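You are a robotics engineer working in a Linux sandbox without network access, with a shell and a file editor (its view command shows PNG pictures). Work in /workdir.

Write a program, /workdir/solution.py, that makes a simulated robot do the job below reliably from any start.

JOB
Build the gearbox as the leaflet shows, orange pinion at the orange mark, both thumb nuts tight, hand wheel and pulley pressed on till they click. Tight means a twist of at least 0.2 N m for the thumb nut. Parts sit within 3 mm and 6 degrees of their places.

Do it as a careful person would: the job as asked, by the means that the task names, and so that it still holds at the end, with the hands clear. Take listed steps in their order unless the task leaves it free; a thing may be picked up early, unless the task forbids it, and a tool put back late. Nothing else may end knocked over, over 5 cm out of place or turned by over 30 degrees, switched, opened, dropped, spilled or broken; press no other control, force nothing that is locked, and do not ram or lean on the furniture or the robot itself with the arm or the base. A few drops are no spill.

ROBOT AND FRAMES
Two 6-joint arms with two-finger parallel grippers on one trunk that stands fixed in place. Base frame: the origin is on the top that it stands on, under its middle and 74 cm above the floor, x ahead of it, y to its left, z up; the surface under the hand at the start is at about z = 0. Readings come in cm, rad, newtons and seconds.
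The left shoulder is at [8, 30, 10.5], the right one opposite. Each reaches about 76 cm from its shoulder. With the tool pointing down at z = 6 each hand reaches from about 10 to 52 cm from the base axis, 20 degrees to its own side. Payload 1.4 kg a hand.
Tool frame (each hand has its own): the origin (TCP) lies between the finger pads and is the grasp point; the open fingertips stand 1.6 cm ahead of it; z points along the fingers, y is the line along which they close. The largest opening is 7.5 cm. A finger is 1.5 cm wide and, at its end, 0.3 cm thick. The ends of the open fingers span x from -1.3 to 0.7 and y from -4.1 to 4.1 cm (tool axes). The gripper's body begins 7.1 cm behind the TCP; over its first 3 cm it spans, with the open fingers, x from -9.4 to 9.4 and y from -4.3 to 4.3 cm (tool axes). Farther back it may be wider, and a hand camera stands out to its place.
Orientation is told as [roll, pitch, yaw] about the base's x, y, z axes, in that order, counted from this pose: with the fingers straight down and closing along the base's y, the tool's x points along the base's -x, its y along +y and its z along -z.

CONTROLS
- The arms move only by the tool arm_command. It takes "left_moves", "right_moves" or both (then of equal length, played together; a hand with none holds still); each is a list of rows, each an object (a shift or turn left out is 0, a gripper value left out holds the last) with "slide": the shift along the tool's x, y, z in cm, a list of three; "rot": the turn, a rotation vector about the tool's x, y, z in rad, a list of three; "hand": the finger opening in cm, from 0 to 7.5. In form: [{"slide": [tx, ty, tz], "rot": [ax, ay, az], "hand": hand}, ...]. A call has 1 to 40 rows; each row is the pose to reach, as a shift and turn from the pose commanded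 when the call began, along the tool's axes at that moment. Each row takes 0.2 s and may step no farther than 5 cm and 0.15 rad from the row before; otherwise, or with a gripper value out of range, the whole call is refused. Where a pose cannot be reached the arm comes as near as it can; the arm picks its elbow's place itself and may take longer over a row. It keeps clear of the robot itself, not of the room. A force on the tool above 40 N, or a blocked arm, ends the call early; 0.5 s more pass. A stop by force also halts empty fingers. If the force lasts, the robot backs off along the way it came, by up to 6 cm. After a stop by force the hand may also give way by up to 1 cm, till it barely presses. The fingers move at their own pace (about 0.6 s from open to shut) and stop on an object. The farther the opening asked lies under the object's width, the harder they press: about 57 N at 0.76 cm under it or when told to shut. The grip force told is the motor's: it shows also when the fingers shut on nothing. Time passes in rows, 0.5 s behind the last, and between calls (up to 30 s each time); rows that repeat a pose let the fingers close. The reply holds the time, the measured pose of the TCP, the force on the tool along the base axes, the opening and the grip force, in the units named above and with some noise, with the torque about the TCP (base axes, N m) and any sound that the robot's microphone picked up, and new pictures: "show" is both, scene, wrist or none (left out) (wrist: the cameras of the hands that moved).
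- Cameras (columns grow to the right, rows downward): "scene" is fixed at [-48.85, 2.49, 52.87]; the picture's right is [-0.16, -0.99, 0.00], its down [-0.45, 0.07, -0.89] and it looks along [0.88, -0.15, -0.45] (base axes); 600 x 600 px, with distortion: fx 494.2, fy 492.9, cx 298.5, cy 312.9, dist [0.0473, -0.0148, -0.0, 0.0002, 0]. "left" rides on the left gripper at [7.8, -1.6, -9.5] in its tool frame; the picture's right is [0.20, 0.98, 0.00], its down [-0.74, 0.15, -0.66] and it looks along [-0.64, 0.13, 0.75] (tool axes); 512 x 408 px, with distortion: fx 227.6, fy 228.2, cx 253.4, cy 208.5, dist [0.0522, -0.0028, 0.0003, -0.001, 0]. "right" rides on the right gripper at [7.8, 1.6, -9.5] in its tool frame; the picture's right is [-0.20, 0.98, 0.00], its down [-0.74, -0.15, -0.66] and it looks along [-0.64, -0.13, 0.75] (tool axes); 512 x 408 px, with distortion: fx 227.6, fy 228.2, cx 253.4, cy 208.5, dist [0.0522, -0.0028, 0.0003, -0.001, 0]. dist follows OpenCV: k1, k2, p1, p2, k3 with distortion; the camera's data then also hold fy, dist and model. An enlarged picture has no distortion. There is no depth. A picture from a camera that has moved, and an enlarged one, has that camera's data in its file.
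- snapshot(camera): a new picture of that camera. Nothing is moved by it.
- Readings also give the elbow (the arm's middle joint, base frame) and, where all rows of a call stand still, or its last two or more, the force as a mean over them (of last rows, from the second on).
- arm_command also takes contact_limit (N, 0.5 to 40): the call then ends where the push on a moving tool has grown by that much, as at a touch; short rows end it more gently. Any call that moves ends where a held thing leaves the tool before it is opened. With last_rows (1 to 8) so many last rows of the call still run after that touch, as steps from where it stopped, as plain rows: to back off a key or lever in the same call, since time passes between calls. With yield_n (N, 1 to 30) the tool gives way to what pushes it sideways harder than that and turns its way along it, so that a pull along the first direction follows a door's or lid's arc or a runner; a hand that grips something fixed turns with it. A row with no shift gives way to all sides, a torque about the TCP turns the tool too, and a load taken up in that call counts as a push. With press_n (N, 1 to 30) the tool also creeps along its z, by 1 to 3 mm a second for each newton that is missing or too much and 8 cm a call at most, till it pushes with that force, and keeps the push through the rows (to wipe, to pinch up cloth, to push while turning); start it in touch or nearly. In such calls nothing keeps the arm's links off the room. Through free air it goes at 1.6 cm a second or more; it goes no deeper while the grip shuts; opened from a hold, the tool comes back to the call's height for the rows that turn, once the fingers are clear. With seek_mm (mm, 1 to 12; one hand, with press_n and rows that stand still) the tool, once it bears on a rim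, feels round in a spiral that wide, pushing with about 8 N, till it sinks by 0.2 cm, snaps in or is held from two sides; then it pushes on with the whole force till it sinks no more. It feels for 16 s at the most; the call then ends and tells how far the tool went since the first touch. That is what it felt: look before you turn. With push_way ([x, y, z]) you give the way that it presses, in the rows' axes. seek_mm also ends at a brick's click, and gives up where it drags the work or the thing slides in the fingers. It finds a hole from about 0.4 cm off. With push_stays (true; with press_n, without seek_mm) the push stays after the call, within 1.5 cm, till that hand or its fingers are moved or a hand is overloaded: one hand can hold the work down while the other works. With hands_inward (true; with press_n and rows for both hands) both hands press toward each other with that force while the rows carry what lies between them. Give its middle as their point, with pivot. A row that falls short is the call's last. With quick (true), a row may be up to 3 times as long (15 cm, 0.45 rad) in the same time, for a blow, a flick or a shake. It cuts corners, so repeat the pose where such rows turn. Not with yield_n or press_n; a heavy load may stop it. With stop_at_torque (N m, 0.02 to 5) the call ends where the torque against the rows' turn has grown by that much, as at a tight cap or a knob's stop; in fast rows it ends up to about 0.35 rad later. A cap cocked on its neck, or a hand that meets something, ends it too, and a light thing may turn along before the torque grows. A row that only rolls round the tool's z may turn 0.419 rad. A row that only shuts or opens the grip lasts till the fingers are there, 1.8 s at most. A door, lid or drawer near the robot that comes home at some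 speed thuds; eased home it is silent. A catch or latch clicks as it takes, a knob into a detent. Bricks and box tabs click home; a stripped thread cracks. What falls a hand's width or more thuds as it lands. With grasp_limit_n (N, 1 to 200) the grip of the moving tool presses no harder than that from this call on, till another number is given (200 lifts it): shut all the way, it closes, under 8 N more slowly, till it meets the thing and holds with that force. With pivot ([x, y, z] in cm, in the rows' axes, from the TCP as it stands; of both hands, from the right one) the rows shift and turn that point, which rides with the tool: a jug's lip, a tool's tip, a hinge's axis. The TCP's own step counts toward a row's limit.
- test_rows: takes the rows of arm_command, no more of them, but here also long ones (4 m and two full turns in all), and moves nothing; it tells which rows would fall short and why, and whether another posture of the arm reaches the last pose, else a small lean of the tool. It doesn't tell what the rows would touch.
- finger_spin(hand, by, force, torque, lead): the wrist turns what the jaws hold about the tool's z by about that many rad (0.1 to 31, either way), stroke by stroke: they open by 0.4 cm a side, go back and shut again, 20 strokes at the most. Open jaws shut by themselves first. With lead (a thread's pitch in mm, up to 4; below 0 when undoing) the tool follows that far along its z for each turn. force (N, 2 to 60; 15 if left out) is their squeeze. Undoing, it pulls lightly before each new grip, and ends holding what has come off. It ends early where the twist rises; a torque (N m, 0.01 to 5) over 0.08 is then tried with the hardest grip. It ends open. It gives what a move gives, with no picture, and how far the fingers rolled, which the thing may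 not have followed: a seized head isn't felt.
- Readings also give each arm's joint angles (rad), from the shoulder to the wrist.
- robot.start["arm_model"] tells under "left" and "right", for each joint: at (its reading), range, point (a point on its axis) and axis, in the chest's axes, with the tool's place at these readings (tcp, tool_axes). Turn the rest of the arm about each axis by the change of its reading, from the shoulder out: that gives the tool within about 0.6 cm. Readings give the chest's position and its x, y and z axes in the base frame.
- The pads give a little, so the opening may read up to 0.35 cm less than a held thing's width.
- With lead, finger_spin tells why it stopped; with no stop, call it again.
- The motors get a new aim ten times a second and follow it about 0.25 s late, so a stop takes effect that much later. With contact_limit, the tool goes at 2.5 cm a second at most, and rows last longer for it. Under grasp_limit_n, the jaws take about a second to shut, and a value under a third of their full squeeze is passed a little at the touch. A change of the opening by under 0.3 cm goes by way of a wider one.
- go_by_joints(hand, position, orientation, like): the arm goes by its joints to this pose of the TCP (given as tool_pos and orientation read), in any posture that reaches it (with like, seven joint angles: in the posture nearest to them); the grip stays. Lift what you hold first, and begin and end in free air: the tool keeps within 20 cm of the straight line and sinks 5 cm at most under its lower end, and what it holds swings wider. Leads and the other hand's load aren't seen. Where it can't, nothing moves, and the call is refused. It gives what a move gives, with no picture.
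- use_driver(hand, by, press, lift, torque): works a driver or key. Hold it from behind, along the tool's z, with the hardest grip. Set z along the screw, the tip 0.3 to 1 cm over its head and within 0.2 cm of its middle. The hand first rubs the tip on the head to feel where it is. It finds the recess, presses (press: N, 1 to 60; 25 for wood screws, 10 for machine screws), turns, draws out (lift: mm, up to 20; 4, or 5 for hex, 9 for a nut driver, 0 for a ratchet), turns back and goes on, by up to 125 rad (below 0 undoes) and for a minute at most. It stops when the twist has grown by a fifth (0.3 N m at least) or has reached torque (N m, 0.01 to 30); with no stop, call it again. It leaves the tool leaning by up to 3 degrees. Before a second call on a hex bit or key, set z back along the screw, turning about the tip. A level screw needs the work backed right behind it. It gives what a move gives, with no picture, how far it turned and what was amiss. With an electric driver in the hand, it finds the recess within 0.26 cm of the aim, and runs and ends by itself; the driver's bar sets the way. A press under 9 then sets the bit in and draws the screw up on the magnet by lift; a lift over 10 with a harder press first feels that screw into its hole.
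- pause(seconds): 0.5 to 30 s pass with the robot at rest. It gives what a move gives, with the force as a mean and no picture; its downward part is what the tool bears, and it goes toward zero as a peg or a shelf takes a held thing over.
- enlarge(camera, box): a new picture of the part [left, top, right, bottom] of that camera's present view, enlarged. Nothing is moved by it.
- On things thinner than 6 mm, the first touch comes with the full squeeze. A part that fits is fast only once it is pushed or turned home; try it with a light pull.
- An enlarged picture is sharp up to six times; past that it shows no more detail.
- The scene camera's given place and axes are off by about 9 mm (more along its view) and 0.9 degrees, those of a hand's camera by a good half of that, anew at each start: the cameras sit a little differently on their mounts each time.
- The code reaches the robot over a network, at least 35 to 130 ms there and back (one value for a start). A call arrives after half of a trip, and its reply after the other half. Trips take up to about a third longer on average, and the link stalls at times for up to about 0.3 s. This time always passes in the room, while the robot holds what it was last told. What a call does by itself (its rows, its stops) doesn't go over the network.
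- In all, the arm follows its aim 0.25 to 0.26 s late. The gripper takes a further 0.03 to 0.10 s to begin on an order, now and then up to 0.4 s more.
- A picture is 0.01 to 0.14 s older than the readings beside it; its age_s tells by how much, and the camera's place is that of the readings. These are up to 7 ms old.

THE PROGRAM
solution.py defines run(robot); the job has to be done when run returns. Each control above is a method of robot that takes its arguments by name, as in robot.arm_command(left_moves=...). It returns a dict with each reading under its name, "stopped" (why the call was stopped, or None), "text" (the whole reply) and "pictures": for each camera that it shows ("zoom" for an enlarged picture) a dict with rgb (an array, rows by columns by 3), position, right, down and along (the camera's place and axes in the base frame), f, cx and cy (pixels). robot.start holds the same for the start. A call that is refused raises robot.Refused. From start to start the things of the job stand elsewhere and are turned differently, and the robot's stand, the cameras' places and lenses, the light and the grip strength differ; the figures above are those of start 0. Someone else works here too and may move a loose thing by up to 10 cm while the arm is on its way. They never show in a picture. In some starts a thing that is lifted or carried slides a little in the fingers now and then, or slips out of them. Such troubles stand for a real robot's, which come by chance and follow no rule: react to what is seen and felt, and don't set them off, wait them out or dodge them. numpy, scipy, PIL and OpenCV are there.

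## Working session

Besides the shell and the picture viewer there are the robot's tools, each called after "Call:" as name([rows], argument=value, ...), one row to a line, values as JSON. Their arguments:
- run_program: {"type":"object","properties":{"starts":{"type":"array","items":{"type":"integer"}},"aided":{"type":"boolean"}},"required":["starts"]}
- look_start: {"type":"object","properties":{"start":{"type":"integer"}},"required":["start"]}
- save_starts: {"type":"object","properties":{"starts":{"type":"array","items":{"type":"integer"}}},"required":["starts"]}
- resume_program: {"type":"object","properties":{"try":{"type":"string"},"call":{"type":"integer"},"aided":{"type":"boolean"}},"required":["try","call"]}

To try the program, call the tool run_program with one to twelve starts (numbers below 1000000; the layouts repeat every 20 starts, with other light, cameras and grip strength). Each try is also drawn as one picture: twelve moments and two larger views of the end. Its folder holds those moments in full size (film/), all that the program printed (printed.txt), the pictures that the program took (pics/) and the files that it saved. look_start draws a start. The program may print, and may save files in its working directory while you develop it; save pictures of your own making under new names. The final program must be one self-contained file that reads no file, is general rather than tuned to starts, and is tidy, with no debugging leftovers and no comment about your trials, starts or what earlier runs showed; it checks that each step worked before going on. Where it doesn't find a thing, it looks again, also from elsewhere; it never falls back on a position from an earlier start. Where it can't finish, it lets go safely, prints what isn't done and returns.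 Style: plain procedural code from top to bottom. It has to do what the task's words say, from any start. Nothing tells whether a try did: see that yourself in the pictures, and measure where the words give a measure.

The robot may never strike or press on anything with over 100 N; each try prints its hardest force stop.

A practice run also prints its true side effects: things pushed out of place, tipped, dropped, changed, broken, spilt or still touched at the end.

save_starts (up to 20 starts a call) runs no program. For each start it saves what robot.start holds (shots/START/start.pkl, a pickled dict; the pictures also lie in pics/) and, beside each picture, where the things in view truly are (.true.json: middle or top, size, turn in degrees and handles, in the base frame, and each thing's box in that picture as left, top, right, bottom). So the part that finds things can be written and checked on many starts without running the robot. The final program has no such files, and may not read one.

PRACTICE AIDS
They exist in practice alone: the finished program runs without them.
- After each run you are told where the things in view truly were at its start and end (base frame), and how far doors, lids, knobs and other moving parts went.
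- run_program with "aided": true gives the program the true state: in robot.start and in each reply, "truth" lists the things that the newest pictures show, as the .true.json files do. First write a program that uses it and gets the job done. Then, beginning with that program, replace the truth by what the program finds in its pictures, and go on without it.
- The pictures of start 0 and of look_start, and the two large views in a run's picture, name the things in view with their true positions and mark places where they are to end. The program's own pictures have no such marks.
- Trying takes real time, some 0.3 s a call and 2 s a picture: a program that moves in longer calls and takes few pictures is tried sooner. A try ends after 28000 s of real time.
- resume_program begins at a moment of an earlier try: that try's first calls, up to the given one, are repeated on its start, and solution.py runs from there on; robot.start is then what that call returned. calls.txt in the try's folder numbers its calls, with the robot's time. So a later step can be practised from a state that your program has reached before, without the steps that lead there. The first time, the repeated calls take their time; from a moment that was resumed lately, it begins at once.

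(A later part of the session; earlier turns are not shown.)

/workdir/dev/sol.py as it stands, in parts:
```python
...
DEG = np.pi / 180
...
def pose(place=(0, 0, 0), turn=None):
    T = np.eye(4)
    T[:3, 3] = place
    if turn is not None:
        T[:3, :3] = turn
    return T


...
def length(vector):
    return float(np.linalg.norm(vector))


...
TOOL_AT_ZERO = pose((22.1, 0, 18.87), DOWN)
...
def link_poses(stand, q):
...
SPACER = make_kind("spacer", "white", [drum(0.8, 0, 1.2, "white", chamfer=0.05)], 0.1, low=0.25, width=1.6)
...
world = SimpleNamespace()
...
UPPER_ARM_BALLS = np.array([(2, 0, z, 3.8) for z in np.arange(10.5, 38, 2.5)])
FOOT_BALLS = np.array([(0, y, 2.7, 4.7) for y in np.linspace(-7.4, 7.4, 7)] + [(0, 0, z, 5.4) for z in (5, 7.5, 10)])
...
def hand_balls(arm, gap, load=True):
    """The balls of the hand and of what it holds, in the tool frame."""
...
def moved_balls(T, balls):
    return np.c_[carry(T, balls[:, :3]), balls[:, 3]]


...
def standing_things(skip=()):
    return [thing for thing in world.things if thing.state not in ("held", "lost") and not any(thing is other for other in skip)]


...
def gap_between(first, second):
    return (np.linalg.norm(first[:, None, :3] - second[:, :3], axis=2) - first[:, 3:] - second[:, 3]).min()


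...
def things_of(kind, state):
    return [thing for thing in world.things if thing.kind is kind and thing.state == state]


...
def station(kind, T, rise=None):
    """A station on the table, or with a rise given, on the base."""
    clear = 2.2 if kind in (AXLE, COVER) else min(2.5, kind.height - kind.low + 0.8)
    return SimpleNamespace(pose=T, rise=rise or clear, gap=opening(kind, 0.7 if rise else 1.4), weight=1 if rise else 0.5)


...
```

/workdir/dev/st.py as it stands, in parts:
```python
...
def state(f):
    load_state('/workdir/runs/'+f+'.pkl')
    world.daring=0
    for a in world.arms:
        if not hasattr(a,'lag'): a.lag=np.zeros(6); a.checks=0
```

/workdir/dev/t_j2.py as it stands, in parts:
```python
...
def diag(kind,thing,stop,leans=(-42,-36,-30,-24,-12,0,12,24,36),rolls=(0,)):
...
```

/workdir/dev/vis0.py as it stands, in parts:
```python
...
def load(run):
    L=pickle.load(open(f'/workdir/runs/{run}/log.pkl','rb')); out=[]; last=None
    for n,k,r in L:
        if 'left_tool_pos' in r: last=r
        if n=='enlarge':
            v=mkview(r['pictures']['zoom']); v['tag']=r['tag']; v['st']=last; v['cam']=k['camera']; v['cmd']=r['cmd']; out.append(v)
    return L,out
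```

View /workdir/runs/031_start113/film/11_1800s.png

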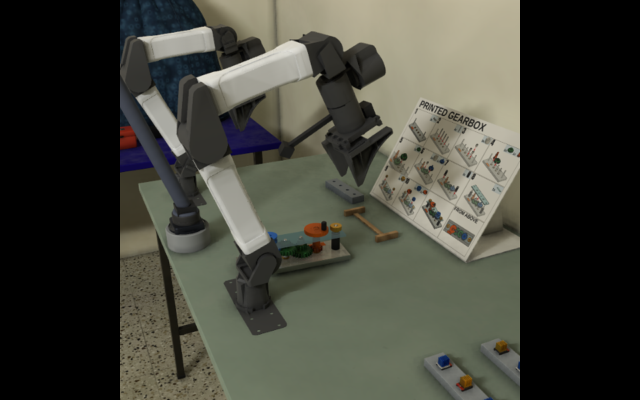

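```bash
cd /workdir; ls runs/031_start113 | head -40; cat runs/031_start113/printed.txt | tail; grep -n "!" runs/031_start105/dlog.txt | grep -v heard | head -40; sed -n 85,137p src/20_shapes.py
```

```text
calls.txt
dlog.txt
film
film.png
maps.pkl
moves.txt
pics
printed.txt
solution.py
state100.pkl
state1008.pkl
state1029.pkl
state126.pkl
state154.pkl
state180.pkl
state207.pkl
state230.pkl
state254.pkl
state277.pkl
state304.pkl
state325.pkl
state347.pkl
state370.pkl
state395.pkl
state428.pkl
state450.pkl
state721.pkl
state74.pkl
v
[250 462s] short right row 3 of 6 aim [ 70.21 -15.28  46.42 -28.05   1.18 -23.23] other [105.45   6.02  -9.   -10.73  -0.36   0.86] tool [ 12.62 -17.73   4.69] gap 1.5 body 1.1 apart 31.3
[424 763s] short left row 5 of 23 aim [-86.4   20.47  13.17 -77.1   -2.91   0.27] other [ 15.24 -21.27  16.9   -9.61  -0.43   0.34] tool [  9.9  -18.12   6.2 ] gap 1.9 body -4.8 apart 0.9
The gearbox is built.
[1052 1800s] cpu 98
152:[213 374s] ! upper spacer on axle 4: the spacer is not where it was
248:[342 602s]    !! ["left hand out of reach, approached as far as the arm can: row 2 (row 2: the arm would meet the robot's body; short by 0.5 cm and 0.017 rad)"]
250:[342 602s] ! spacer on axle 2: the hand was stopped: it cannot go there
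252:[348 611s]    !! ["left hand out of reach, approached as far as the arm can: row 2 (row 2: the arm would meet the robot's body; short by 0.4 cm and 0.0 rad)"]
254:[348 611s] ! spacer on axle 2: the hand was stopped: it cannot go there
256:[353 620s]    !! ["left hand out of reach, approached as far as the arm can: row 4 (row 4: the arm would meet the robot's body; short by 0.8 cm and 0.0 rad)"]
258:[353 620s] ! spacer on axle 2: the hand was stopped: it cannot go there
260:[358 629s]    !! ["left hand out of reach, approached as far as the arm can: row 3 (row 3: the arm would meet the robot's body; short by 1.1 cm and 0.017 rad)"]
262:[358 629s] ! spacer on axle 2: the hand was stopped: it cannot go there
264:[363 638s]    !! ["left hand out of reach, approached as far as the arm can: row 3 (row 3: the arm would meet the robot's body; short by 1.3 cm and 0.0 rad)"]
266:[363 638s] ! spacer on axle 2: the hand was stopped: it cannot go there
268:[368 648s]    !! ["left hand out of reach, approached as far as the arm can: row 3 (row 3: the arm would meet the robot's body; short by 2.0 cm and 0.0 rad)"]
270:[368 648s] ! spacer on axle 2: the hand was stopped: it cannot go there
272:[373 658s]    !! ["left hand out of reach, approached as far as the arm can: row 3 (row 3: the arm would meet the robot's body; short by 0.5 cm and 0.0 rad)"]
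274:[373 658s] ! spacer on axle 2: the hand was stopped: it cannot go there
276:[378 668s]    !! ["left hand out of reach, approached as far as the arm can: row 3 (row 3: the arm would meet the robot's body; short by 1.6 cm and 0.0 rad)"]
278:[378 668s] ! spacer on axle 2: the hand was stopped: it cannot go there
280:[383 678s]    !! ["left hand out of reach, approached as far as the arm can: row 3 (row 3: the arm would meet the robot's body; short by 1.8 cm and 0.0 rad)"]
282:[383 678s] ! spacer on axle 2: the hand was stopped: it cannot go there
BASE = make_kind(
    "base", "plate",
    [block(12.2, 4.0, PLATE_TOP - 0.01, PLATE_TOP, "plate"), block(2.0, 0.8, PLATE_TOP, PLATE_TOP + 0.02, "orange", -6.6, -2.9)]
    + [turned([(0.8, PLATE_TOP), (0.8, BUSHING_TOP)], "brass", x) for x in AXLE_X]
    + [turned(STUD_SIDE, "steel", x) for x in STUD_X], 0.25, 2 * np.pi)
COVERED_BASE = make_shape(BASE.shape.pieces + [block(11.6, 2.5, COVER_FOOT, COVER_TOP, "teal")], 0.25)
RACK = make_kind("axle rack", "grey", [block(7.2, 2.0, 0, 2.0, "grey")], 0.3, np.pi)
REST = make_kind("cover rest", "wood", [block(0.5, 3.0, 0, 1.6, "wood", x) for x in (-7.9, 7.9)], 0.3, np.pi)
AXLE = make_kind(
    "axle", "steel", [turned([(0.3, 0), (0.4, 0.1), (0.4, 5.5)], "steel"), turned([(0.4, 5.5), (0.3, 5.6)], "bright steel")],
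    0.2, low=2.3, width=0.8)
SPACER = make_kind("spacer", "white", [drum(0.8, 0, 1.2, "white", chamfer=0.05)], 0.1, low=0.25, width=1.6)
SLEEVE = make_kind("sleeve", "black", [drum(1.0, 0, 4.05, "black", chamfer=0.05)], 0.15, low=1.4, width=2.0)
PINION = make_kind(
    "pinion", "orange", toothed(12, 0, "orange")
    + [drum(0.9, 1, 3.55, "orange"), drum(0.7, 3.5, 4.4, "orange"), drum(0.6, 4.3, 5.6, "orange", chamfer=0.12)],
    0.15, np.pi / 6, low=1.7, width=1.8)
DOUBLE_GEAR = make_kind(
    "double gear", "green", toothed(24, 0, "green") + toothed(12, 1.2, "green") + [drum(0.85, 1, 2.4, "green")],
    0.15, np.pi / 12, low=1.25, width=2.75)
OUTPUT_GEAR = make_kind(
    "output gear", "blue", toothed(24, 0, "blue")
    + [drum(0.9, 0.9, 1.15, "blue"), drum(0.7, 1.1, 2.0, "blue"), drum(0.6, 1.9, 3.2, "blue", chamfer=0.12)],
    0.15, np.pi / 12, low=1.3, width=1.4)
COVER = make_kind("cover", "teal", [block(11.6, 2.5, 0, 0.5, "teal")], 0.25, np.pi, low=-0.5, width=5.0)
NUT = make_kind(
    "thumb nut", "brass", [drum(0.8, 0, 0.45, "brass"), drum(1.3, 0.4, 1.4, "brass", chamfer=0.05)], 0.12, low=0.5, width=2.6)
WHEEL = make_kind(
    "hand wheel", "orange", [drum(1.0, 0, 0.45, "orange"), piece(drum(2.7, 0.4, 1.2, "orange").corners, "orange", HANDLE_SWEEP)],
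    0.2, low=0.3, width=5.4)
PULLEY = make_kind(
    "pulley", "blue", [turned([(1.9, 0), (1.9, 0.3), (1.45, 0.7)], "blue"), turned([(1.45, 0.7), (1.9, 1.1), (1.9, 1.4)], "blue")],
    0.2, low=0.2, width=3.8)

# A finger's sections in the tool frame: z, then x and thickness of its near and of its far edge.
FINGER_SECTIONS = ((1.48, 0.62, 0.26, -0.56, 0.26), (-1.24, 0.65, 0.74, -2.64, 1.7),
                   (-5.1, 0.62, 2.4, -4.55, 2.3), (-6.6, 0.62, 2.4, -4.55, 2.3))
WIDEST = 7.5


def finger_pieces(sign, gap=0.0):
    sections = [[(x, sign * (gap / 2 + y), z) for x, thick in (edges[:2], edges[2:]) for y in (0, thick)]
                for z, *edges in FINGER_SECTIONS]
    return [piece(a + b, "finger") for a, b in zip(sections, sections[1:])]


FINGERS = {sign: make_shape(finger_pieces(sign), 1.0) for sign in (-1, 1)}
OPEN_FINGERS = make_shape(finger_pieces(-1, WIDEST)[:2] + finger_pieces(1, WIDEST)[:2], 0.25)
PALM = make_shape([piece([(x, y, z) for x, front in ((1.0, -7.6), (-9.4, -5.0)) for y in (-5.5, 5.5) for z in (front, -10)], "finger")], 2.0)


def hand_shapes(tool, gap):
    return [(FINGERS[sign], tool @ pose((0, sign * gap / 2, 0))) for sign in (-1, 1)] + [(PALM, tool)]
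```

```bash
cd /workdir/dev; cat st.py; cat t_j2.py | head -60; cat > t_k1.py <<'E'
from st import *
import st
S=state('031_start113/state1029')
E
sed -n 90,148p ../src/10_geometry.py; grep -n "" ../runs/031_start113/moves.txt | tail -5 | cut -c1-300; ls ../shots | head -30
```

```text
# offline: load a saved state
from dv import *
import os
_src=open('/workdir/dev/hook.py').read(); exec(_src[_src.index('_KINDS='):_src.index('def resumed')])
def state(f):
    load_state('/workdir/runs/'+f+'.pkl')
    world.daring=0
    for a in world.arms:
        if not hasattr(a,'lag'): a.lag=np.zeros(6); a.checks=0
from st import *
from t_d5 import first_state,LAY
from t_h1 import RUNS
def diag(kind,thing,stop,leans=(-42,-36,-30,-24,-12,0,12,24,36),rolls=(0,)):
    for arm in world.arms:
        print(' ',arm.side,'rel',(stop.pose-arm.stand)[:2,3].round(1))
        for lean in leans:
          for roll in rolls:
            grip=grip_of(kind,lean*DEG,roll*DEG); res=[]
            for spin in np.arange(72)*5*DEG:
                tool=stop.pose@upright(0,0,0,spin)@inverse(grip)
                costs=[reach_cost(arm,shifted(tool,(0,0,z))) for z in (stop.rise,0)]
                if None in costs: continue
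                hand,columns=hand_balls(arm,stop.gap,False),all_columns([thing])
                j=joints_for(arm,tool)
                room=min(room_at(arm,joints_for(arm,shifted(tool,(0,0,z))),hand,columns)[0] for z in (0,1.5,stop.rise))
                allb=moved_balls(tool,hand)
                res.append((round(float(room),2),round(float(column_gaps(allb,columns).min()),1),round(float(body_gap(arm,j,hand)),1),round(float(max(costs)),1),(j/DEG).round().astype(int).tolist()))
            if res: print('    lean',lean,roll,len(res),sorted(res)[-1:])
if __name__=='__main__':
    print([v['centre'] for v in LAY[9].values() if 'spacer' in v['name']])
    state(first_state(RUNS[9])); world.failures=[]
    t=min(things_of(SPACER,'loose'),key=lambda t:length(t.pose[:2,3]-(9,17))); diag(SPACER,t,station(SPACER,t.pose))
    state('028_start93/state412'); world.failures=[]
    seat=[s for s in world.seats if s.label=='sleeve 2'][0]; diag(SLEEVE,things_of(SLEEVE,'loose')[0],seat_station(seat))
TOOL_AT_ZERO = pose((22.1, 0, 18.87), DOWN)
WRIST_IN_TOOL = np.array([-4.4, 0, -16.63])
LINK_MASSES = ((1, (2, 0, 23.7), 1.5), (2, (14, 0, 42), 1.0), (3, (29, 0, 38), 0.5), (5, (26.5, 0, 28), 1.1))
STANDS = {"left": np.array([6.0, 30.0, 0.0]), "right": np.array([6.0, -30.0, 0.0])}


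def link_poses(stand, q):
    T, links = stand, []
    for axis, point, angle in zip(JOINT_AXES, JOINT_POINTS, q):
        turn = rot(axis * angle)
        T = T @ pose(point - turn @ point, turn)
        links.append(T)
    return links


def forward(stand, q):
    return link_poses(stand, q)[-1] @ TOOL_AT_ZERO


def joint_lines(links):
    axes = np.array([T[:3, :3] @ axis for T, axis in zip(links, JOINT_AXES)])
    return axes, np.array([carry(T, point) for T, point in zip(links, JOINT_POINTS)])


def backward(stand, T):
    """The joint angles for a tool pose, or None beyond the arm's length."""
    T = inverse(stand) @ T
    wrist = carry(T, WRIST_IN_TOOL)
    swing = np.arctan2(wrist[1], wrist[0])
    M = rot((0, 0, -swing)) @ T[:3, :3] @ DOWN
    pitch, roll, spin = np.arctan2(M[0, 2], M[2, 2]), np.arcsin(np.clip(M[1, 2], -1, 1)), -np.arctan2(M[1, 0], M[1, 1])
    out, up = np.hypot(wrist[0], wrist[1]) + 7.4 * np.sin(pitch) - 2, wrist[2] + 7.4 * np.cos(pitch) - 10.5
    upper, lower = 26.4, np.hypot(24.5, 6)
    cosine = (out * out + up * up - upper * upper - lower * lower) / (2 * upper * lower)
    if abs(cosine) > 1:
        return None
    bend = np.arccos(cosine)
    shoulder = np.arctan2(out, up) - np.arctan2(lower * np.sin(bend), upper + lower * cosine)
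    elbow = bend - np.arctan2(24.5, 6)
    return np.array([swing, shoulder, elbow, pitch - shoulder - elbow, roll, spin])


def within_limits(q, margin=0.0):
    return q is not None and bool(np.all(q > JOINT_LOW + margin) and np.all(q < JOINT_HIGH - margin))


def weight_torques(q):
    links = link_poses(np.eye(4), q)
    axes, points = joint_lines(links)
    torques = np.zeros(6)
    for link, centre, mass in LINK_MASSES:
        lever = carry(links[link], centre) - points[:link + 1]
        torques[:link + 1] += 0.0981 * mass * (axes[:link + 1, 1] * lever[:, 0] - axes[:link + 1, 0] * lever[:, 1])
    return torques


def tool_turn(yaw, lean=0.0, roll=0.0):
    """Fingers down, the camera behind them as seen along yaw, the tips swung ahead by lean."""
    return rot((0, 0, yaw)) @ rot((0, -lean, 0)) @ rot((roll, 0, 0)) @ DOWN
730:1045 0 0 0.42364 -0.06805 0.4353 -0.38588 -0.03552 0.55803 1.0 1.0 1.0 -1.0 1.0 1.0 0.43234 -0.05698 0.44676 -0.39142 -0.02241 0.57183 0.42584 -0.07251 0.43381 -0.3808 -0.02909 0.56211 1.0 1.0 1.0 -1.0 1.0 1.0 0.43328 -0.06164 0.44798 -0.39028 -0.01888 0.57273
731:1046 0 1 0.42584 -0.07251 0.43381 -0.3808 -0.02909 0.56211 1.0 1.0 1.0 -1.0 1.0 1.0 0.43327 -0.06163 0.44796 -0.39028 -0.01888 0.57273 0.42565 -0.06234 0.48074 -0.43344 -0.02953 0.56192 1.0 1.0 1.0 -1.0 1.0 1.0 0.43279 -0.05414 0.49387 -0.44775 -0.01879 0.57256
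732:1047 0 1 0.42565 -0.06234 0.48074 -0.43344 -0.02953 0.56192 1.0 1.0 1.0 -1.0 1.0 1.0 0.43279 -0.05414 0.49387 -0.44775 -0.01879 0.57256 0.4262 -0.05983 0.49395 -0.45002 -0.02899 0.56246 1.0 1.0 1.0 -1.0 1.0 1.0 0.43237 -0.04926 0.51558 -0.47435 -0.01916 0.5724
733:1050 0 0 0.42483 -0.06004 0.49127 -0.44546 -0.03004 0.56311 0.0 0.0 0.0 0.0 0.0 0.0 0.4262 -0.06059 0.48942 -0.44836 -0.02812 0.56246 0.42475 -0.07668 0.35531 -0.2928 -0.03007 0.56102 0.0 -1.0 -1.0 1.0 0.0 0.0 0.42483 -0.09059 0.33835 -0.28262 -0.02918 0.56311
734:1052 0 0 0.42475 -0.07668 0.35531 -0.2928 -0.03007 0.56102 0.0 -1.0 -1.0 1.0 0.0 0.0 0.42483 -0.09059 0.33834 -0.28261 -0.02918 0.5631 0.00161 -0.37035 0.07964 -0.17729 -0.00043 -0.00481 -1.0 -1.0 -1.0 1.0 1.0 -1.0 0.00159 -0.377 0.06096 -0.16263 0.01164 -0.01096
0
1
10
11
12
13
14
15
16
17
18
19
2
20
21
22
23
24
25
26
27
28
29
3
30
31
32
33
34
35
```

View /workdir/runs/031_start113/film.png

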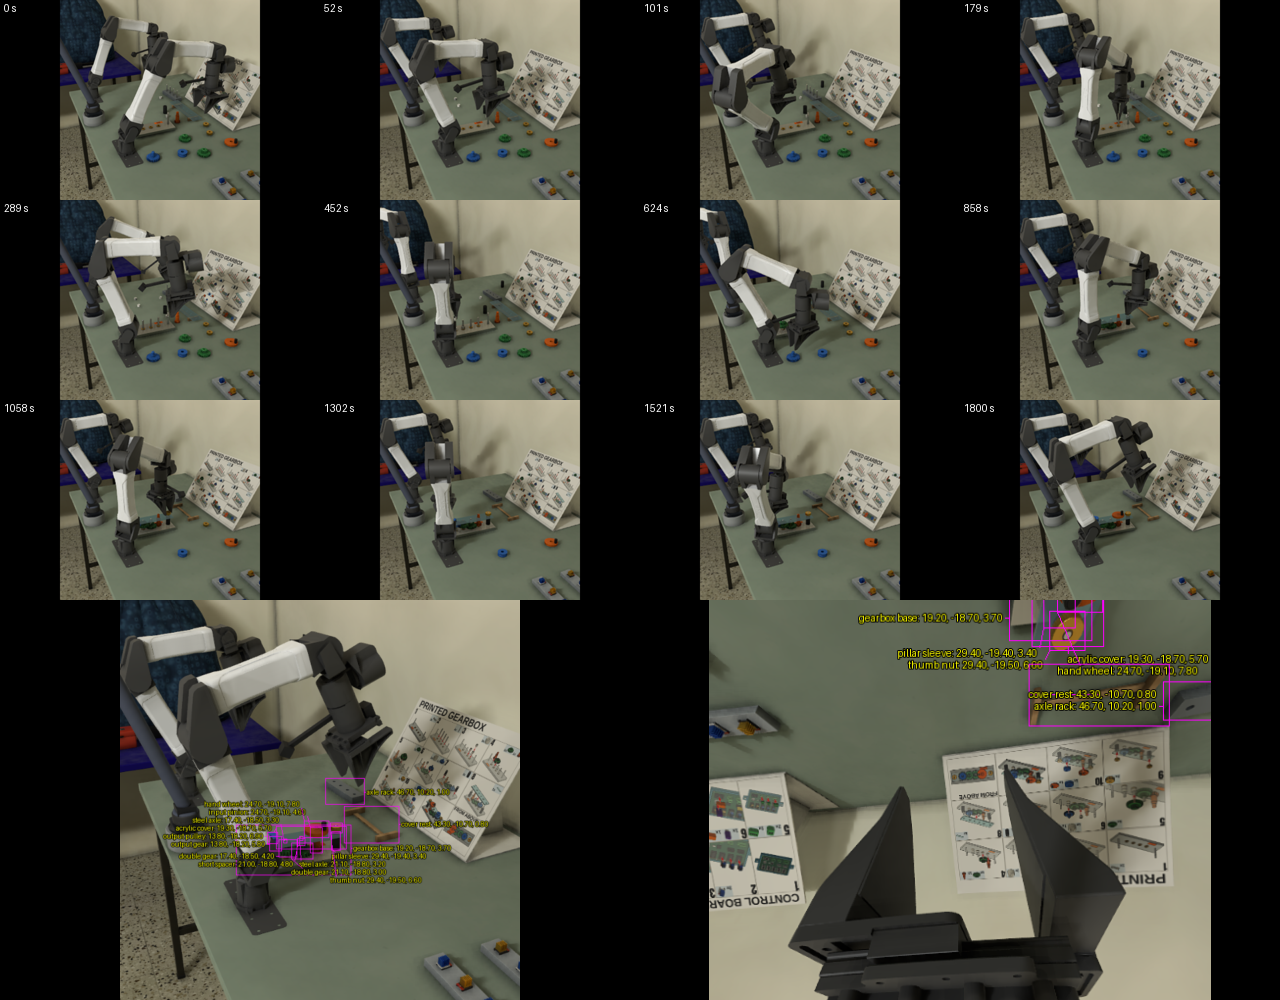

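```bash
cd /workdir/dev; ls ../runs/031_start105/state* | tail -3; sed -n 236,262p ../runs/031_start105/dlog.txt | cut -c1-220; grep short ../runs/031_start105/printed.txt | cut -c1-200; cat > t_k1.py <<'E'
from t_j2 import *
import glob,pickle
f=sorted(glob.glob('/workdir/runs/031_start105/state*.pkl'),key=lambda s:int(s.split('state')[-1][:-4]))[-1]
state(f[len('/workdir/runs/'):-4]); world.failures=[]
t=things_of(SPACER,'loose'); print([x.pose[:3,3] for x in t]); t=t[0]
print([(o.kind.name,o.pose[:2,3].round(1)) for o in standing_things() if length((o.pose-t.pose)[:2,3])<16])
diag(SPACER,t,station(SPACER,t.pose),leans=(-42,-36,-30,-24,-18,-12,-6,0,12,24,36,42,47,51))
d=pickle.load(open('/workdir/runs/026_start4/tests.pkl','rb')); print(type(d),len(d),d[:3] if isinstance(d,list) else list(d)[:3])
E
python3 t_k1.py
```

```text
../runs/031_start105/state339.pkl
../runs/031_start105/state69.pkl
../runs/031_start105/state93.pkl
[331 584s]   held double gear found 0.53/253 wide 0.50 moved mm [-0.38  0.09  0.05] wide [-0.47  0.05  0.24] [-0.08  0.72] gap 2.61
[331 584s]   base found 0.94/115 moved mm [-0.19  0.15 -0.2 ] turned 0.06
[331 584s]   axle found 0.00/0 tip off mm [ 0. -0. -0.]
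[331 584s]   hover miss mm [1.27 0.27 5.77] tilt [-0.1 -0.3]
[332 586s]   hover miss mm [-0.26 -0.22  4.56] tilt [0.21 0.1 ]
[333 589s]   entered mm [ 0.98  0.46 -8.96] F [1.0, -1.4, 1.4]
[335 592s]   home mm [ 1.29  0.23 -0.52] F [-0.2, 1.3, 5.6]
[339 596s]   base found 0.92/76 moved mm [-0.45  0.38 -0.22] turned -0.11
[339 596s]   seated double gear on axle 3 found 0.66/244 off mm [ 1.09  0.55 -0.26]
[339 596s] == spacer on axle 2 cpu 72
[339 596s] pick spacer left cost 3.6 lean 12 [12.27 23.91  0.  ]
[341 601s]   stand spacer found 0.95/86 match 0.80 moved mm [-1.85  0.66  0.52] z 0.05
[342 602s]    !! ["left hand out of reach, approached as far as the arm can: row 2 (row 2: the arm would meet the robot's body; short by 0.5 cm and 0.017 rad)"]
[342 602s] short left row 2 of 5 aim [-23.93 -23.08  55.09 -22.49   7.64 -23.69] other [ 12.42  12.2   10.93 -15.38 -10.58  57.38] tool [11.45 23.25  4.23] gap 3.0 body -0.3 apart 28.0
[342 602s] ! spacer on axle 2: the hand was stopped: it cannot go there
[347 608s] pick spacer left cost 4.7 lean 12 [12.09 23.98  0.05]
[348 611s]    !! ["left hand out of reach, approached as far as the arm can: row 2 (row 2: the arm would meet the robot's body; short by 0.4 cm and 0.0 rad)"]
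[348 611s] short left row 2 of 5 aim [-23.63 -23.69  49.31 -16.51   6.22 -23.28] other [ 12.37  11.93   9.51 -13.65 -10.62  57.32] tool [12.22 23.43  6.69] gap 3.0 body 0.5 apart 28.1
[348 611s] ! spacer on axle 2: the hand was stopped: it cannot go there
[352 615s] pick spacer left cost 5.7 lean 12 [12.09 23.98  0.05]
[353 620s]    !! ["left hand out of reach, approached as far as the arm can: row 4 (row 4: the arm would meet the robot's body; short by 0.8 cm and 0.0 rad)"]
[353 620s] short left row 4 of 5 aim [-24.29 -22.25  55.13 -23.64   6.03 -24.1 ] other [ 12.32  11.88   9.53 -13.76 -10.58  57.29] tool [11.89 23.46  3.88] gap 3.0 body 0.2 apart 27.8
[353 620s] ! spacer on axle 2: the hand was stopped: it cannot go there
[357 624s] pick spacer left cost 6.7 lean 12 [12.09 23.98  0.05]
[358 629s]    !! ["left hand out of reach, approached as far as the arm can: row 3 (row 3: the arm would meet the robot's body; short by 1.1 cm and 0.017 rad)"]
[358 629s] short left row 3 of 5 aim [-23.55 -22.59  53.19 -21.34   7.36 -23.01] other [ 12.35  11.87   9.52 -13.8  -10.62  57.34] tool [11.98 23.21  4.86] gap 3.0 body 0.2 apart 28.0
[358 629s] ! spacer on axle 2: the hand was stopped: it cannot go there
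[342 602s] short left row 2 of 5 aim [-23.93 -23.08  55.09 -22.49   7.64 -23.69] other [ 12.42  12.2   10.93 -15.38 -10.58  57.38] tool [11.45 23.25  4.23] gap 3.0 body -0.3 apart 28.0
[348 611s] short left row 2 of 5 aim [-23.63 -23.69  49.31 -16.51   6.22 -23.28] other [ 12.37  11.93   9.51 -13.65 -10.62  57.32] tool [12.22 23.43  6.69] gap 3.0 body 0.5 apart 28.1
[353 620s] short left row 4 of 5 aim [-24.29 -22.25  55.13 -23.64   6.03 -24.1 ] other [ 12.32  11.88   9.53 -13.76 -10.58  57.29] tool [11.89 23.46  3.88] gap 3.0 body 0.2 apart 27.8
[358 629s] short left row 3 of 5 aim [-23.55 -22.59  53.19 -21.34   7.36 -23.01] other [ 12.35  11.87   9.52 -13.8  -10.62  57.34] tool [11.98 23.21  4.86] gap 3.0 body 0.2 apart 28.0
[363 638s] short left row 3 of 5 aim [-24.27 -22.5   53.2  -21.39   6.57 -23.51] other [ 12.34  11.89   9.48 -13.77 -10.62  57.33] tool [11.98 23.3   4.79] gap 3.0 body 0.2 apart 27.7
[368 648s] short left row 3 of 5 aim [-23.95 -22.5   53.13 -21.36   6.61 -23.55] other [ 12.4   11.8    9.5  -13.78 -10.53  57.4 ] tool [12.04 23.31  4.81] gap 3.0 body 0.2 apart 27.8
[373 658s] short left row 3 of 5 aim [-23.87 -22.47  53.13 -21.36   6.67 -23.45] other [ 12.43  11.83   9.39 -13.69 -10.52  57.32] tool [12.04 23.31  4.81] gap 2.9 body 0.2 apart 27.8
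[378 668s] short left row 3 of 5 aim [-23.47 -22.43  53.18 -21.37   6.69 -23.51] other [ 12.39  11.8    9.38 -13.73 -10.57  57.29] tool [12.06 23.36  4.8 ] gap 3.0 body 0.2 apart 28.0
[383 678s] short left row 3 of 5 aim [-23.81 -22.41  53.09 -21.3    6.63 -23.47] other [ 12.39  11.89   9.25 -13.69 -10.57  57.29] tool [12.04 23.33  4.83] gap 3.0 body 0.2 apart 27.8
[array([12.275, 23.915,  0.   ])]
[('spacer', array([12.3, 23.9]))]
  left rel [ 5.1 -5.9]
    lean -42 0 57 [(0.1, 1.6, 0.5, 0.0, [-13, 16, 47, -22, 12, -13])]
    lean -36 0 58 [(0.13, 1.8, 0.7, 0.0, [-17, 9, 49, -23, 10, -14])]
    lean -30 0 59 [(0.17, 1.8, 0.8, 0.0, [-18, 2, 51, -25, 9, -16])]
    lean -24 0 60 [(0.2, 1.8, 0.8, 0.0, [-20, -5, 54, -26, 8, -18])]
    lean -18 0 61 [(0.24, 1.8, 0.8, 0.0, [-22, -12, 56, -27, 7, -21])]
    lean -12 0 58 [(0.19, 1.9, 0.4, 0.2, [-24, -20, 59, -28, 5, -23])]
    lean -6 0 55 [(0.05, 1.6, -1.0, 0.5, [-23, -29, 62, -27, 3, -33])]
    lean 0 0 56 [(-0.28, 1.3, -1.9, 0.7, [-26, -37, 64, -26, 0, -41])]
    lean 12 0 46 [(-0.89, 1.4, -2.5, 0.9, [-45, -49, 66, -24, -9, -49])]
    lean 24 0 16 [(-1.81, 0.3, -2.6, 1.8, [-26, -41, 64, -14, 23, 111])]
    lean 36 0 7 [(-3.5, 0.8, -4.6, 1.9, [-105, -48, 68, -10, -34, -108])]
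  right rel [ 6.4 54. ]
    lean -42 0 7 [(-9.0, 0.8, -18.9, 1.1, [67, 67, -48, -20, -43, 93])]
    lean -36 0 7 [(-9.0, 0.8, -18.9, 1.3, [68, 67, -51, -18, -37, 94])]
    lean -30 0 7 [(-9.0, 1.1, -18.9, 1.7, [70, 67, -54, -15, -31, 95])]
    lean -24 0 5 [(-9.0, 1.0, -19.0, 0.9, [71, 61, -46, -20, -25, 102])]
    lean -18 0 5 [(-9.0, 1.0, -18.8, 1.7, [73, 63, -53, -15, -19, 104])]
    lean -12 0 2 [(-9.0, 0.9, -18.9, 2.3, [75, 62, -53, -14, -12, 110])]
    lean 24 0 20 [(-9.0, 0.3, -18.8, 1.2, [80, 61, -53, -24, -19, -47])]
    lean 36 0 27 [(-9.0, 0.9, -19.1, 1.7, [76, 63, -55, -19, -35, -70])]
    lean 42 0 28 [(-9.0, 1.0, -19.1, 0.8, [74, 59, -47, -25, -41, -71])]
    lean 47 0 29 [(-9.0, 1.1, -19.0, 2.0, [73, 65, -56, -17, -48, -79])]
    lean 51 0 30 [(-9.0, 1.1, -19.0, 1.6, [71, 64, -52, -20, -52, -80])]
<class 'list'> 472 [('left at 60', 'right', (12.2, 24), -24, -165, array([[ 0.882,  0.259,  0.393, 11.807],
       [ 0.236, -0.966,  0.105, 23.895],
       [ 0.407,  0.   , -0.914,  1.854],
       [ 0.   ,  0.   ,  0.   ,  1.   ]]), 'right hand would fall short: row 1, 2 (row 1: the arm would meet the other arm; short by 4.3 cm and 0.716 rad; no clear posture reaches the last pose from here)'), ('left at 60', 'right', (12.2, 24), -24, -30, array([[-0.791,  0.5  , -0.352, 12.552],
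       [ 0.457,  0.866,  0.203, 23.797],
       [ 0.407,  0.   , -0.914,  1.854],
       [ 0.   ,  0.   ,  0.   ,  1.   ]]), 'every row is in reach'), ('left at 60', 'right', (12.2, 24), -12, -30, array([[-0.847,  0.5  , -0.18 , 12.38 ],
       [ 0.489,  0.866,  0.104, 23.896],
       [ 0.208,  0.   , -0.978,  1.827],
       [ 0.   ,  0.   ,  0.   ,  1.   ]]), 'right hand would fall short: row 2 (row 2: the arm would meet the other arm; short by 3.1 cm and 0.0 rad; no clear posture reaches the last pose from here; it does with the tool turned by [0.122, 0.227, 0.0] rad about the base axes)')]
```

```bash
cd /workdir; grep -n "rack\|axle" runs/031_start119/dlog.txt | grep -v "hover\|entered\|home\|seated\|held" | cut -c1-200 | head -70
```

```text
8:[68 115s] rack [(1.78, array([42.64, 52.82]), 85), (1.44, array([ 34., -24.]), 90)]
28:[70 128s] == axle 1 cpu 20
29:[70 128s] pick axle left cost 0.8 lean 0 [42.17 47.44  0.4 ]
30:[72 134s]   rack found 0.38/245 moved mm [ 6.75 -5.92  0.48]
31:[74 135s]   rack found 0.52/206 moved mm [ 8.19 22.18  0.81]
32:[74 135s]   stand axle found 0.36/47 match 1.00 moved mm [-0.81  0.32  0.01] z 0.49
33:[77 138s]   rack found 0.31/207 moved mm [0.13 2.   1.1 ]
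34:[79 140s]   rack found 0.64/242 moved mm [0.44 6.92 1.16]
35:[79 140s]   stand axle found 0.84/75 match 1.00 moved mm [ 0.8   0.16 -0.04] z 0.57
49:[97 170s] == axle 2 cpu 23
50:[97 170s] pick axle left cost 1.1 lean 6 [43.4  53.93  0.59]
51:[99 176s]   rack found 0.78/236 moved mm [ 0.37  0.62 -0.86]
52:[99 176s]   stand axle found 0.79/91 match 1.00 moved mm [ 0.1  -0.15  0.01] z 0.50
53:[102 180s]   rack found 0.83/214 moved mm [ 0.37  0.27 -0.32]
54:[102 180s]   stand axle found 0.81/90 match 1.00 moved mm [-0.28  0.23  0.  ] z 0.47
69:[121 209s] == axle 3 cpu 24
70:[121 209s] pick axle left cost 1.1 lean 12 [43.68 57.61  0.49]
71:[123 213s]   rack found 0.53/192 moved mm [-0.4   0.45  0.85]
72:[123 213s]   stand axle found 0.79/76 match 1.00 moved mm [0.16 0.23 0.  ] z 0.57
73:[126 217s]   rack found 0.55/166 moved mm [ 0.43  1.12 -0.23]
74:[126 217s]   stand axle found 0.72/74 match 1.00 moved mm [0.1  0.62 0.01] z 0.55
88:[143 241s] == axle 4 cpu 26
89:[143 241s] pick axle left cost 1.6 lean 18 [43.88 61.36  0.57]
90:[145 244s]   rack found 0.19/142 moved mm [ 1.25 -2.87 -0.06]
91:[147 246s]   rack found 0.28/131 moved mm [  0.52 -24.7   -0.56]
92:[147 246s] ! axle 4: the axle rack is not where it was
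93:[151 250s] rack [(1.53, array([43.66, 54.77]), 100), (0.4, array([ 5.19, 22.71]), 105)]
94:[151 250s] pick axle left cost 1.2 lean 12 [42.72 60.09  0.4 ]
95:[153 253s]   rack found 0.08/131 moved mm [-5.26 24.93  0.23]
96:[155 255s]   rack found 0.15/164 moved mm [-8.2  26.65  0.33]
97:[155 255s] ! axle 4: the axle rack is not where it was
98:[160 260s] rack [(1.76, array([43.3 , 52.58]), 88), (0.4, array([ 3.92, 21.77]), 88)]
99:[160 260s] pick axle left cost 1.1 lean 12 [43.54 57.97  0.4 ]
100:[162 263s]   rack found 0.47/144 moved mm [ 1.63 -1.74  0.12]
101:[162 263s]   stand axle found 0.05/91 match 1.00 moved mm [-2.1  -1.48 -0.16] z 0.41
102:[164 264s]   rack found 0.49/150 moved mm [-0.16 -0.31  0.31]
103:[164 264s]   stand axle found 0.18/90 match 1.00 moved mm [-3.02 -1.56 -0.22] z 0.45
104:[164 264s] ! axle 4: the axle is not where it was
```

```bash
cd /workdir/dev; cat > t_k2.py <<'E'
from st import *
import pickle,glob
d=pickle.load(open('/workdir/runs/026_start4/tests.pkl','rb'))
for r in d:
    if r[1]=='left' and r[2]==(12.2,24) and 'every row' in r[6]: print(r[0],r[3],r[4],end=' | ')
print()
state('031_start105/state339')
arm=world.arms[0]
for aim,gap in (([-23.63,-23.69,49.31,-16.51,6.22,-23.28],3),([-24.29,-22.25,55.13,-23.64,6.03,-24.1],3),([-22,-12,56,-27,7,-21],3),([-20,-5,54,-26,8,-18],3)):
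    q=np.array(aim)*DEG; links=link_poses(arm.nominal,q); hand=hand_balls(arm,gap); balls=moved_balls(links[-1]@TOOL_AT_ZERO,hand)
    print(gap_between(balls,moved_balls(links[1],UPPER_ARM_BALLS)),gap_between(balls,FOOT_BALLS+(6,30,0,0)))
print(sorted(glob.glob('/workdir/runs/031_start119/v/*stand axle*')))
E
python3 t_k2.py; cat dv.py | head -40; grep -n "def best_of" -A8 ../src/30_vision.py; grep -n "^def fit" -A48 ../src/30_vision.py; grep -n "mistakes" ../src/*.py
```

```text
own -24 -15 | own -24 0 | own -24 15 | own -24 30 | own -12 -15 | own -12 0 | own -12 15 | own 0 0 | 
0.5293707968193777 0.9123383131175986
0.16350423210760745 0.20008807059129463
0.8874552157688305 0.05251576708039618
1.3149709409113512 -0.13156236425018708
[]
# offline helpers
import sys,glob,pickle,time
sys.path.insert(0,'/workdir/dev')
for _f in sorted(glob.glob('/workdir/src/*.py')): exec(compile(open(_f).read(),_f,'exec'))
from mont import mont
np.set_printoptions(precision=3,suppress=True,linewidth=170)
def bgr(v,k=1,gamma=.75):
    im=(255*(v.rgb[...,::-1]/255.)**gamma).astype(np.uint8)
    return im if k==1 else cv2.resize(im,None,fx=k,fy=k,interpolation=cv2.INTER_CUBIC)
def dots(im,uv,col=(0,0,255),k=1,r=12):
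    for x,y in uv:
        if abs(x)<1e4 and abs(y)<1e4: cv2.circle(im,(int(((x+.5)*k-.5)*16),int(((y+.5)*k-.5)*16)),r,col,-1,cv2.LINE_AA,4)
    return im
def loadv(pat):
    out=[]
    for f in sorted(glob.glob('/workdir/runs/'+pat+'.pkl')):
        d=pickle.load(open(f,'rb')); d['rgb']=cv2.imdecode(d['rgb'],1); out.append(SimpleNamespace(layers={},file=f,**d))
    return out
ALLK={k.name:k for k in (BASE,RACK,REST,AXLE,SPACER,SLEEVE,PINION,DOUBLE_GEAR,OUTPUT_GEAR,COVER,NUT,WHEEL,PULLEY)}
def keep(*a,**k): pass
def dlog(*a): pass
say=dlog
190:def best_of(results):
191-    return max(results, key=lambda result: result.found)
149:def fit(view, shape, guess, slack, search=0.0, others=(), start=None):
150-    """The pose at which a shape's outline meets the picture's edges.
151-
152-    slack says how far the pose may be from the guess: three turns and three shifts, in the shape's
153-    own axes. search is how far in cm the outline is looked for. The result has the pose, the share
154-    of the visible outline that was found, the share that is visible, and the information gained.
155-    """
156-    T, firmness = guess if start is None else start, np.diag(1 / np.square(slack))
157-    result = SimpleNamespace(pose=T, found=0.0, points=0, information=np.zeros((6, 6)), line=None)
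158-    middle = shape.corners.mean(0)
159-    scale = view.f / max(3.0, carry(inverse(view.camera) @ T, middle)[2])
160-    line = outline(view, shape, T, others)
161-    if len(line.points) < 12:
162-        return result
163-    shift, _ = best_shift(view, line, max(search * scale, 2.0), int(np.clip(search * scale / 1.5, 3, 24)))
164-    for reach in (max(4.0, 0.2 * scale), max(3.5, 0.1 * scale), 3.5):
165-        line.pixels = line.pixels + shift
166-        places, strength = edge_peaks(view, line, reach)
167-        for width in np.array([0.5, 0.35, 0.25, 0.2]) * reach:
168-            local = carry(inverse(view.camera) @ T, line.points)
169-            pixels = view.f * local[:, :2] / local[:, 2:] + view.centre
170-            misses = places - ((pixels + shift - line.pixels) * line.normals).sum(1)[:, None]
171-            weights = strength * np.exp(-0.5 * (misses / width) ** 2)
172-            support = weights.sum(1)
173-            miss = (weights * misses).sum(1) / (support + 1e-9) + line.normals @ shift
174-            across = np.c_[line.normals, -(local[:, :2] * line.normals).sum(1) / local[:, 2]] * view.f / local[:, 2:]
175-            across = across @ view.camera[:3, :3].T @ T[:3, :3]
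176-            slopes = np.c_[np.cross(line.points, across), across]
177-            trust = support / (support + 0.2) * min(1.0, 40 / len(miss)) / (0.6 * width) ** 2
178-            swelling = trust @ slopes / (trust.sum() + (0.25 + 0.004 * scale) ** -2)
179-            weighted = (slopes - swelling) * trust[:, None]
180-            information, drift = weighted.T @ slopes, to_twist(inverse(guess) @ T)
181-            T = T @ from_twist(np.linalg.solve(information + firmness, weighted.T @ miss - firmness @ drift))
182-            shift = np.zeros(2)
183-        result = SimpleNamespace(pose=T, found=float((support > 0.15).mean()), points=len(miss), information=information, line=line)
184-        line = outline(view, shape, T, others)
185-        if len(line.points) < 12:
186-            break
187-    return result
188-
189-
190-def best_of(results):
191-    return max(results, key=lambda result: result.found)
../src/65_finding.py:230:def mistakes_at(kind, place):
../src/65_finding.py:232:    return sum(other is kind and length(where - place) < 1.5 for other, where in world.mistakes)
../src/65_finding.py:240:        if column_gaps(ball, columns).min() < 0.3 or board_gap(ball) < 0.5 or mistakes_at(spot.kind, spot.place) > 2:
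../src/65_finding.py:250:    scores = np.array([[sum(spot.score - 0.1 * mistakes_at(spot.kind, spot.place) for spot in own) / (len(own) + 0.6)
../src/70_handling.py:147:    world.mistakes.append((thing.kind, thing.pose[:3, 3]))
../src/80_building.py:434:    world.boards, world.mistakes, world.failures, world.attempted, world.heard, world.daring = [], [], [], None, "", 0
```

```bash
cd /workdir; grep -n "==\|base found\|! " runs/031_start113/dlog.txt | awk '/sleeve 1/{f=1} f' | cut -c1-150 | awk 'NR<48'; ls runs/031_start119/v | sed -n 1,200p | grep -i axle | head -30; python3 - <<'E'
import json,glob
for s in range(20):
    for f in sorted(glob.glob(f'/workdir/shots/{s}/pics/*.true.json')):
        d=json.load(open(f)); L=d if isinstance(d,list) else d.get('things',d)
        b=[t for t in L if 'base' in t['name']]
        if b: print(s,{k:v for k,v in b[0].items() if k in('centre','turn','yaw','yaw_deg','turn_deg')}); break
E
```

```text
261:[370 660s] == sleeve 1 cpu 65
268:[381 676s]   base found 0.86/168 moved mm [0.57 1.87 0.82] turned -0.02
270:[384 679s]   base found 0.88/129 moved mm [ 0.37  0.19 -0.56] turned -0.09
276:[395 698s]   base found 0.94/134 moved mm [-0.17 -0.19  0.09] turned 0.04
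278:[395 698s] == sleeve 2 cpu 65
287:[410 732s]   base found 0.71/131 moved mm [ 0.53 -0.86  0.27] turned -0.14
290:[414 740s]   base found 0.81/145 moved mm [-0.59 -0.71 -0.35] turned -0.04
297:[424 763s]    !! ["left hand out of reach, approached as far as the arm can: row 5 (row 5: the arm would meet the robot's body; short by 0.4 cm an
299:[428 767s]   base found 0.72/65 moved mm [ 0.84 -0.68 -0.73] turned 0.48
301:[428 767s] == cover cpu 73
308:[440 792s]   base found 0.95/59 moved mm [-0.54  1.51  0.57] turned -0.55
314:[450 805s]   base found 0.98/83 moved mm [-0.67 -0.12 -0.05] turned 0.31
316:[450 805s] == thumb nut 1 cpu 74
323:[461 822s]   base found 0.95/141 moved mm [0.62 0.65 0.61] turned -0.04
325:[464 826s]   base found 0.99/72 moved mm [0.38 0.4  0.66] turned -0.06
328:[469 832s]   base found 0.99/69 moved mm [-0.83 -0.23  0.13] turned 0.11
331:[471 837s]   base found 0.97/106 moved mm [-0.48  0.22 -0.64] turned -0.01
333:[474 840s]   base found 0.94/78 moved mm [ 0.49  0.07 -0.32] turned -0.03
337:[488 866s]   base found 0.96/71 moved mm [0.11 0.43 0.09] turned -0.02
341:[504 893s]   base found 0.92/75 moved mm [-0.33 -0.29  0.1 ] turned 0.03
345:[520 921s]   base found 0.93/71 moved mm [-0.04  0.39  0.01] turned -0.22
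349:[536 948s]   base found 0.93/73 moved mm [-0.03 -0.2   0.  ] turned 0.20
353:[552 975s]   base found 0.93/73 moved mm [0.61 0.18 0.09] turned -0.04
357:[568 1003s]   base found 0.92/71 moved mm [-0.6  -0.21  0.01] turned 0.02
361:[584 1030s]   base found 0.94/71 moved mm [ 0.09 -0.06 -0.03] turned 0.06
365:[600 1058s]   base found 0.93/73 moved mm [0.09 0.11 0.04] turned -0.15
369:[616 1085s]   base found 0.94/71 moved mm [ 0.16 -0.03 -0.01] turned 0.15
373:[632 1113s]   base found 0.91/76 moved mm [ 0.04  0.05 -0.08] turned -0.11
377:[648 1140s]   base found 0.85/86 moved mm [-0.08 -0.09 -0.04] turned 0.06
381:[664 1168s]   base found 0.87/85 moved mm [ 0.07 -0.09 -0.01] turned 0.08
385:[680 1195s]   base found 0.90/91 moved mm [ 0.4   0.06 -0.02] turned -0.14
389:[696 1222s]   base found 0.89/92 moved mm [-0.15 -0.1   0.13] turned 0.09
393:[721 1253s]   base found 0.92/113 moved mm [ 0.51 -0.43 -0.57] turned 0.08
395:[721 1253s] == thumb nut 2 cpu 81
402:[732 1270s]   base found 0.70/222 moved mm [-0.64 -1.18  0.42] turned 0.28
405:[735 1276s]   base found 0.73/135 moved mm [ 0.06  0.18 -0.15] turned 0.02
408:[740 1282s]   base found 0.63/126 moved mm [-0.28 -0.99  0.17] turned -0.11
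412:[742 1289s]   base found 0.90/70 moved mm [ 1.1  -0.84  0.8 ] turned -0.34
414:[745 1292s]   base found 0.55/56 moved mm [-0.93  2.49 -2.24] turned -0.12
418:[759 1317s]   base found 0.25/40 moved mm [-0.05 -0.55  0.21] turned -0.02
422:[775 1345s]   base found 0.59/41 moved mm [-0.03 -0.68 -0.41] turned -0.13
426:[791 1372s]   base found 0.64/44 moved mm [-0.36  0.65 -0.18] turned 0.12
430:[807 1399s]   base found 0.61/46 moved mm [-0.07 -0.05 -0.03] turned -0.05
434:[823 1426s]   base found 0.63/46 moved mm [ 0.03 -0.13  0.2 ] turned -0.05
438:[839 1453s]   base found 0.62/42 moved mm [-0.16 -0.24 -0.05] turned 0.02
442:[855 1480s]   base found 0.91/44 moved mm [ 0.63 -1.14  1.29] turned 0.03
446:[871 1507s]   base found 0.63/46 moved mm [-0.57  1.79 -1.12] turned -0.00
0032_stand_axle.pkl
0033_stand_axle.pkl
0034_stand_axle.pkl
0035_stand_axle.pkl
0036_seat_axle_1.pkl
0037_seat_axle_1.pkl
0038_seated_axle_1.pkl
0039_stand_axle.pkl
0040_stand_axle.pkl
0041_seat_axle_2.pkl
0042_seat_axle_2.pkl
0043_seated_axle_2.pkl
0044_stand_axle.pkl
0045_stand_axle.pkl
0046_seat_axle_3.pkl
0047_seat_axle_3.pkl
0048_seated_axle_3.pkl
0049_stand_axle.pkl
0050_stand_axle.pkl
0052_stand_axle.pkl
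0053_stand_axle.pkl
0055_stand_axle.pkl
0056_stand_axle.pkl
0 {'centre': [30.7, -25.3, 3.7], 'yaw': 43.0}
1 {'centre': [20.9, 2.5, 3.7], 'yaw': -30.0}
2 {'centre': [31.0, -22.5, 3.7], 'yaw': 58.0}
3 {'centre': [30.8, -15.9, 3.7], 'yaw': -45.0}
4 {'centre': [21.3, -8.1, 3.7], 'yaw': 144.0}
5 {'centre': [29.6, -16.2, 3.7], 'yaw': -50.0}
6 {'centre': [28.7, 9.4, 3.7], 'yaw': -89.0}
7 {'centre': [31.9, 5.4, 3.7], 'yaw': -83.0}
8 {'centre': [26.0, 7.7, 3.7], 'yaw': 100.0}
9 {'centre': [30.6, 8.4, 3.7], 'yaw': -92.0}
10 {'centre': [26.9, -15.4, 3.7], 'yaw': -46.0}
11 {'centre': [30.5, 7.0, 3.7], 'yaw': -90.0}
12 {'centre': [27.6, -24.4, 3.7], 'yaw': 44.0}
13 {'centre': [19.3, -19.0, 3.7], 'yaw': 177.0}
14 {'centre': [23.3, -3.8, 3.7], 'yaw': 176.0}
15 {'centre': [33.5, -11.1, 3.7], 'yaw': -83.0}
16 {'centre': [32.2, -7.7, 3.7], 'yaw': -176.0}
17 {'centre': [24.7, -6.9, 3.7], 'yaw': -158.0}
18 {'centre': [22.1, -3.6, 3.7], 'yaw': -34.0}
19 {'centre': [27.1, 40.9, 3.7], 'yaw': 80.0}
```

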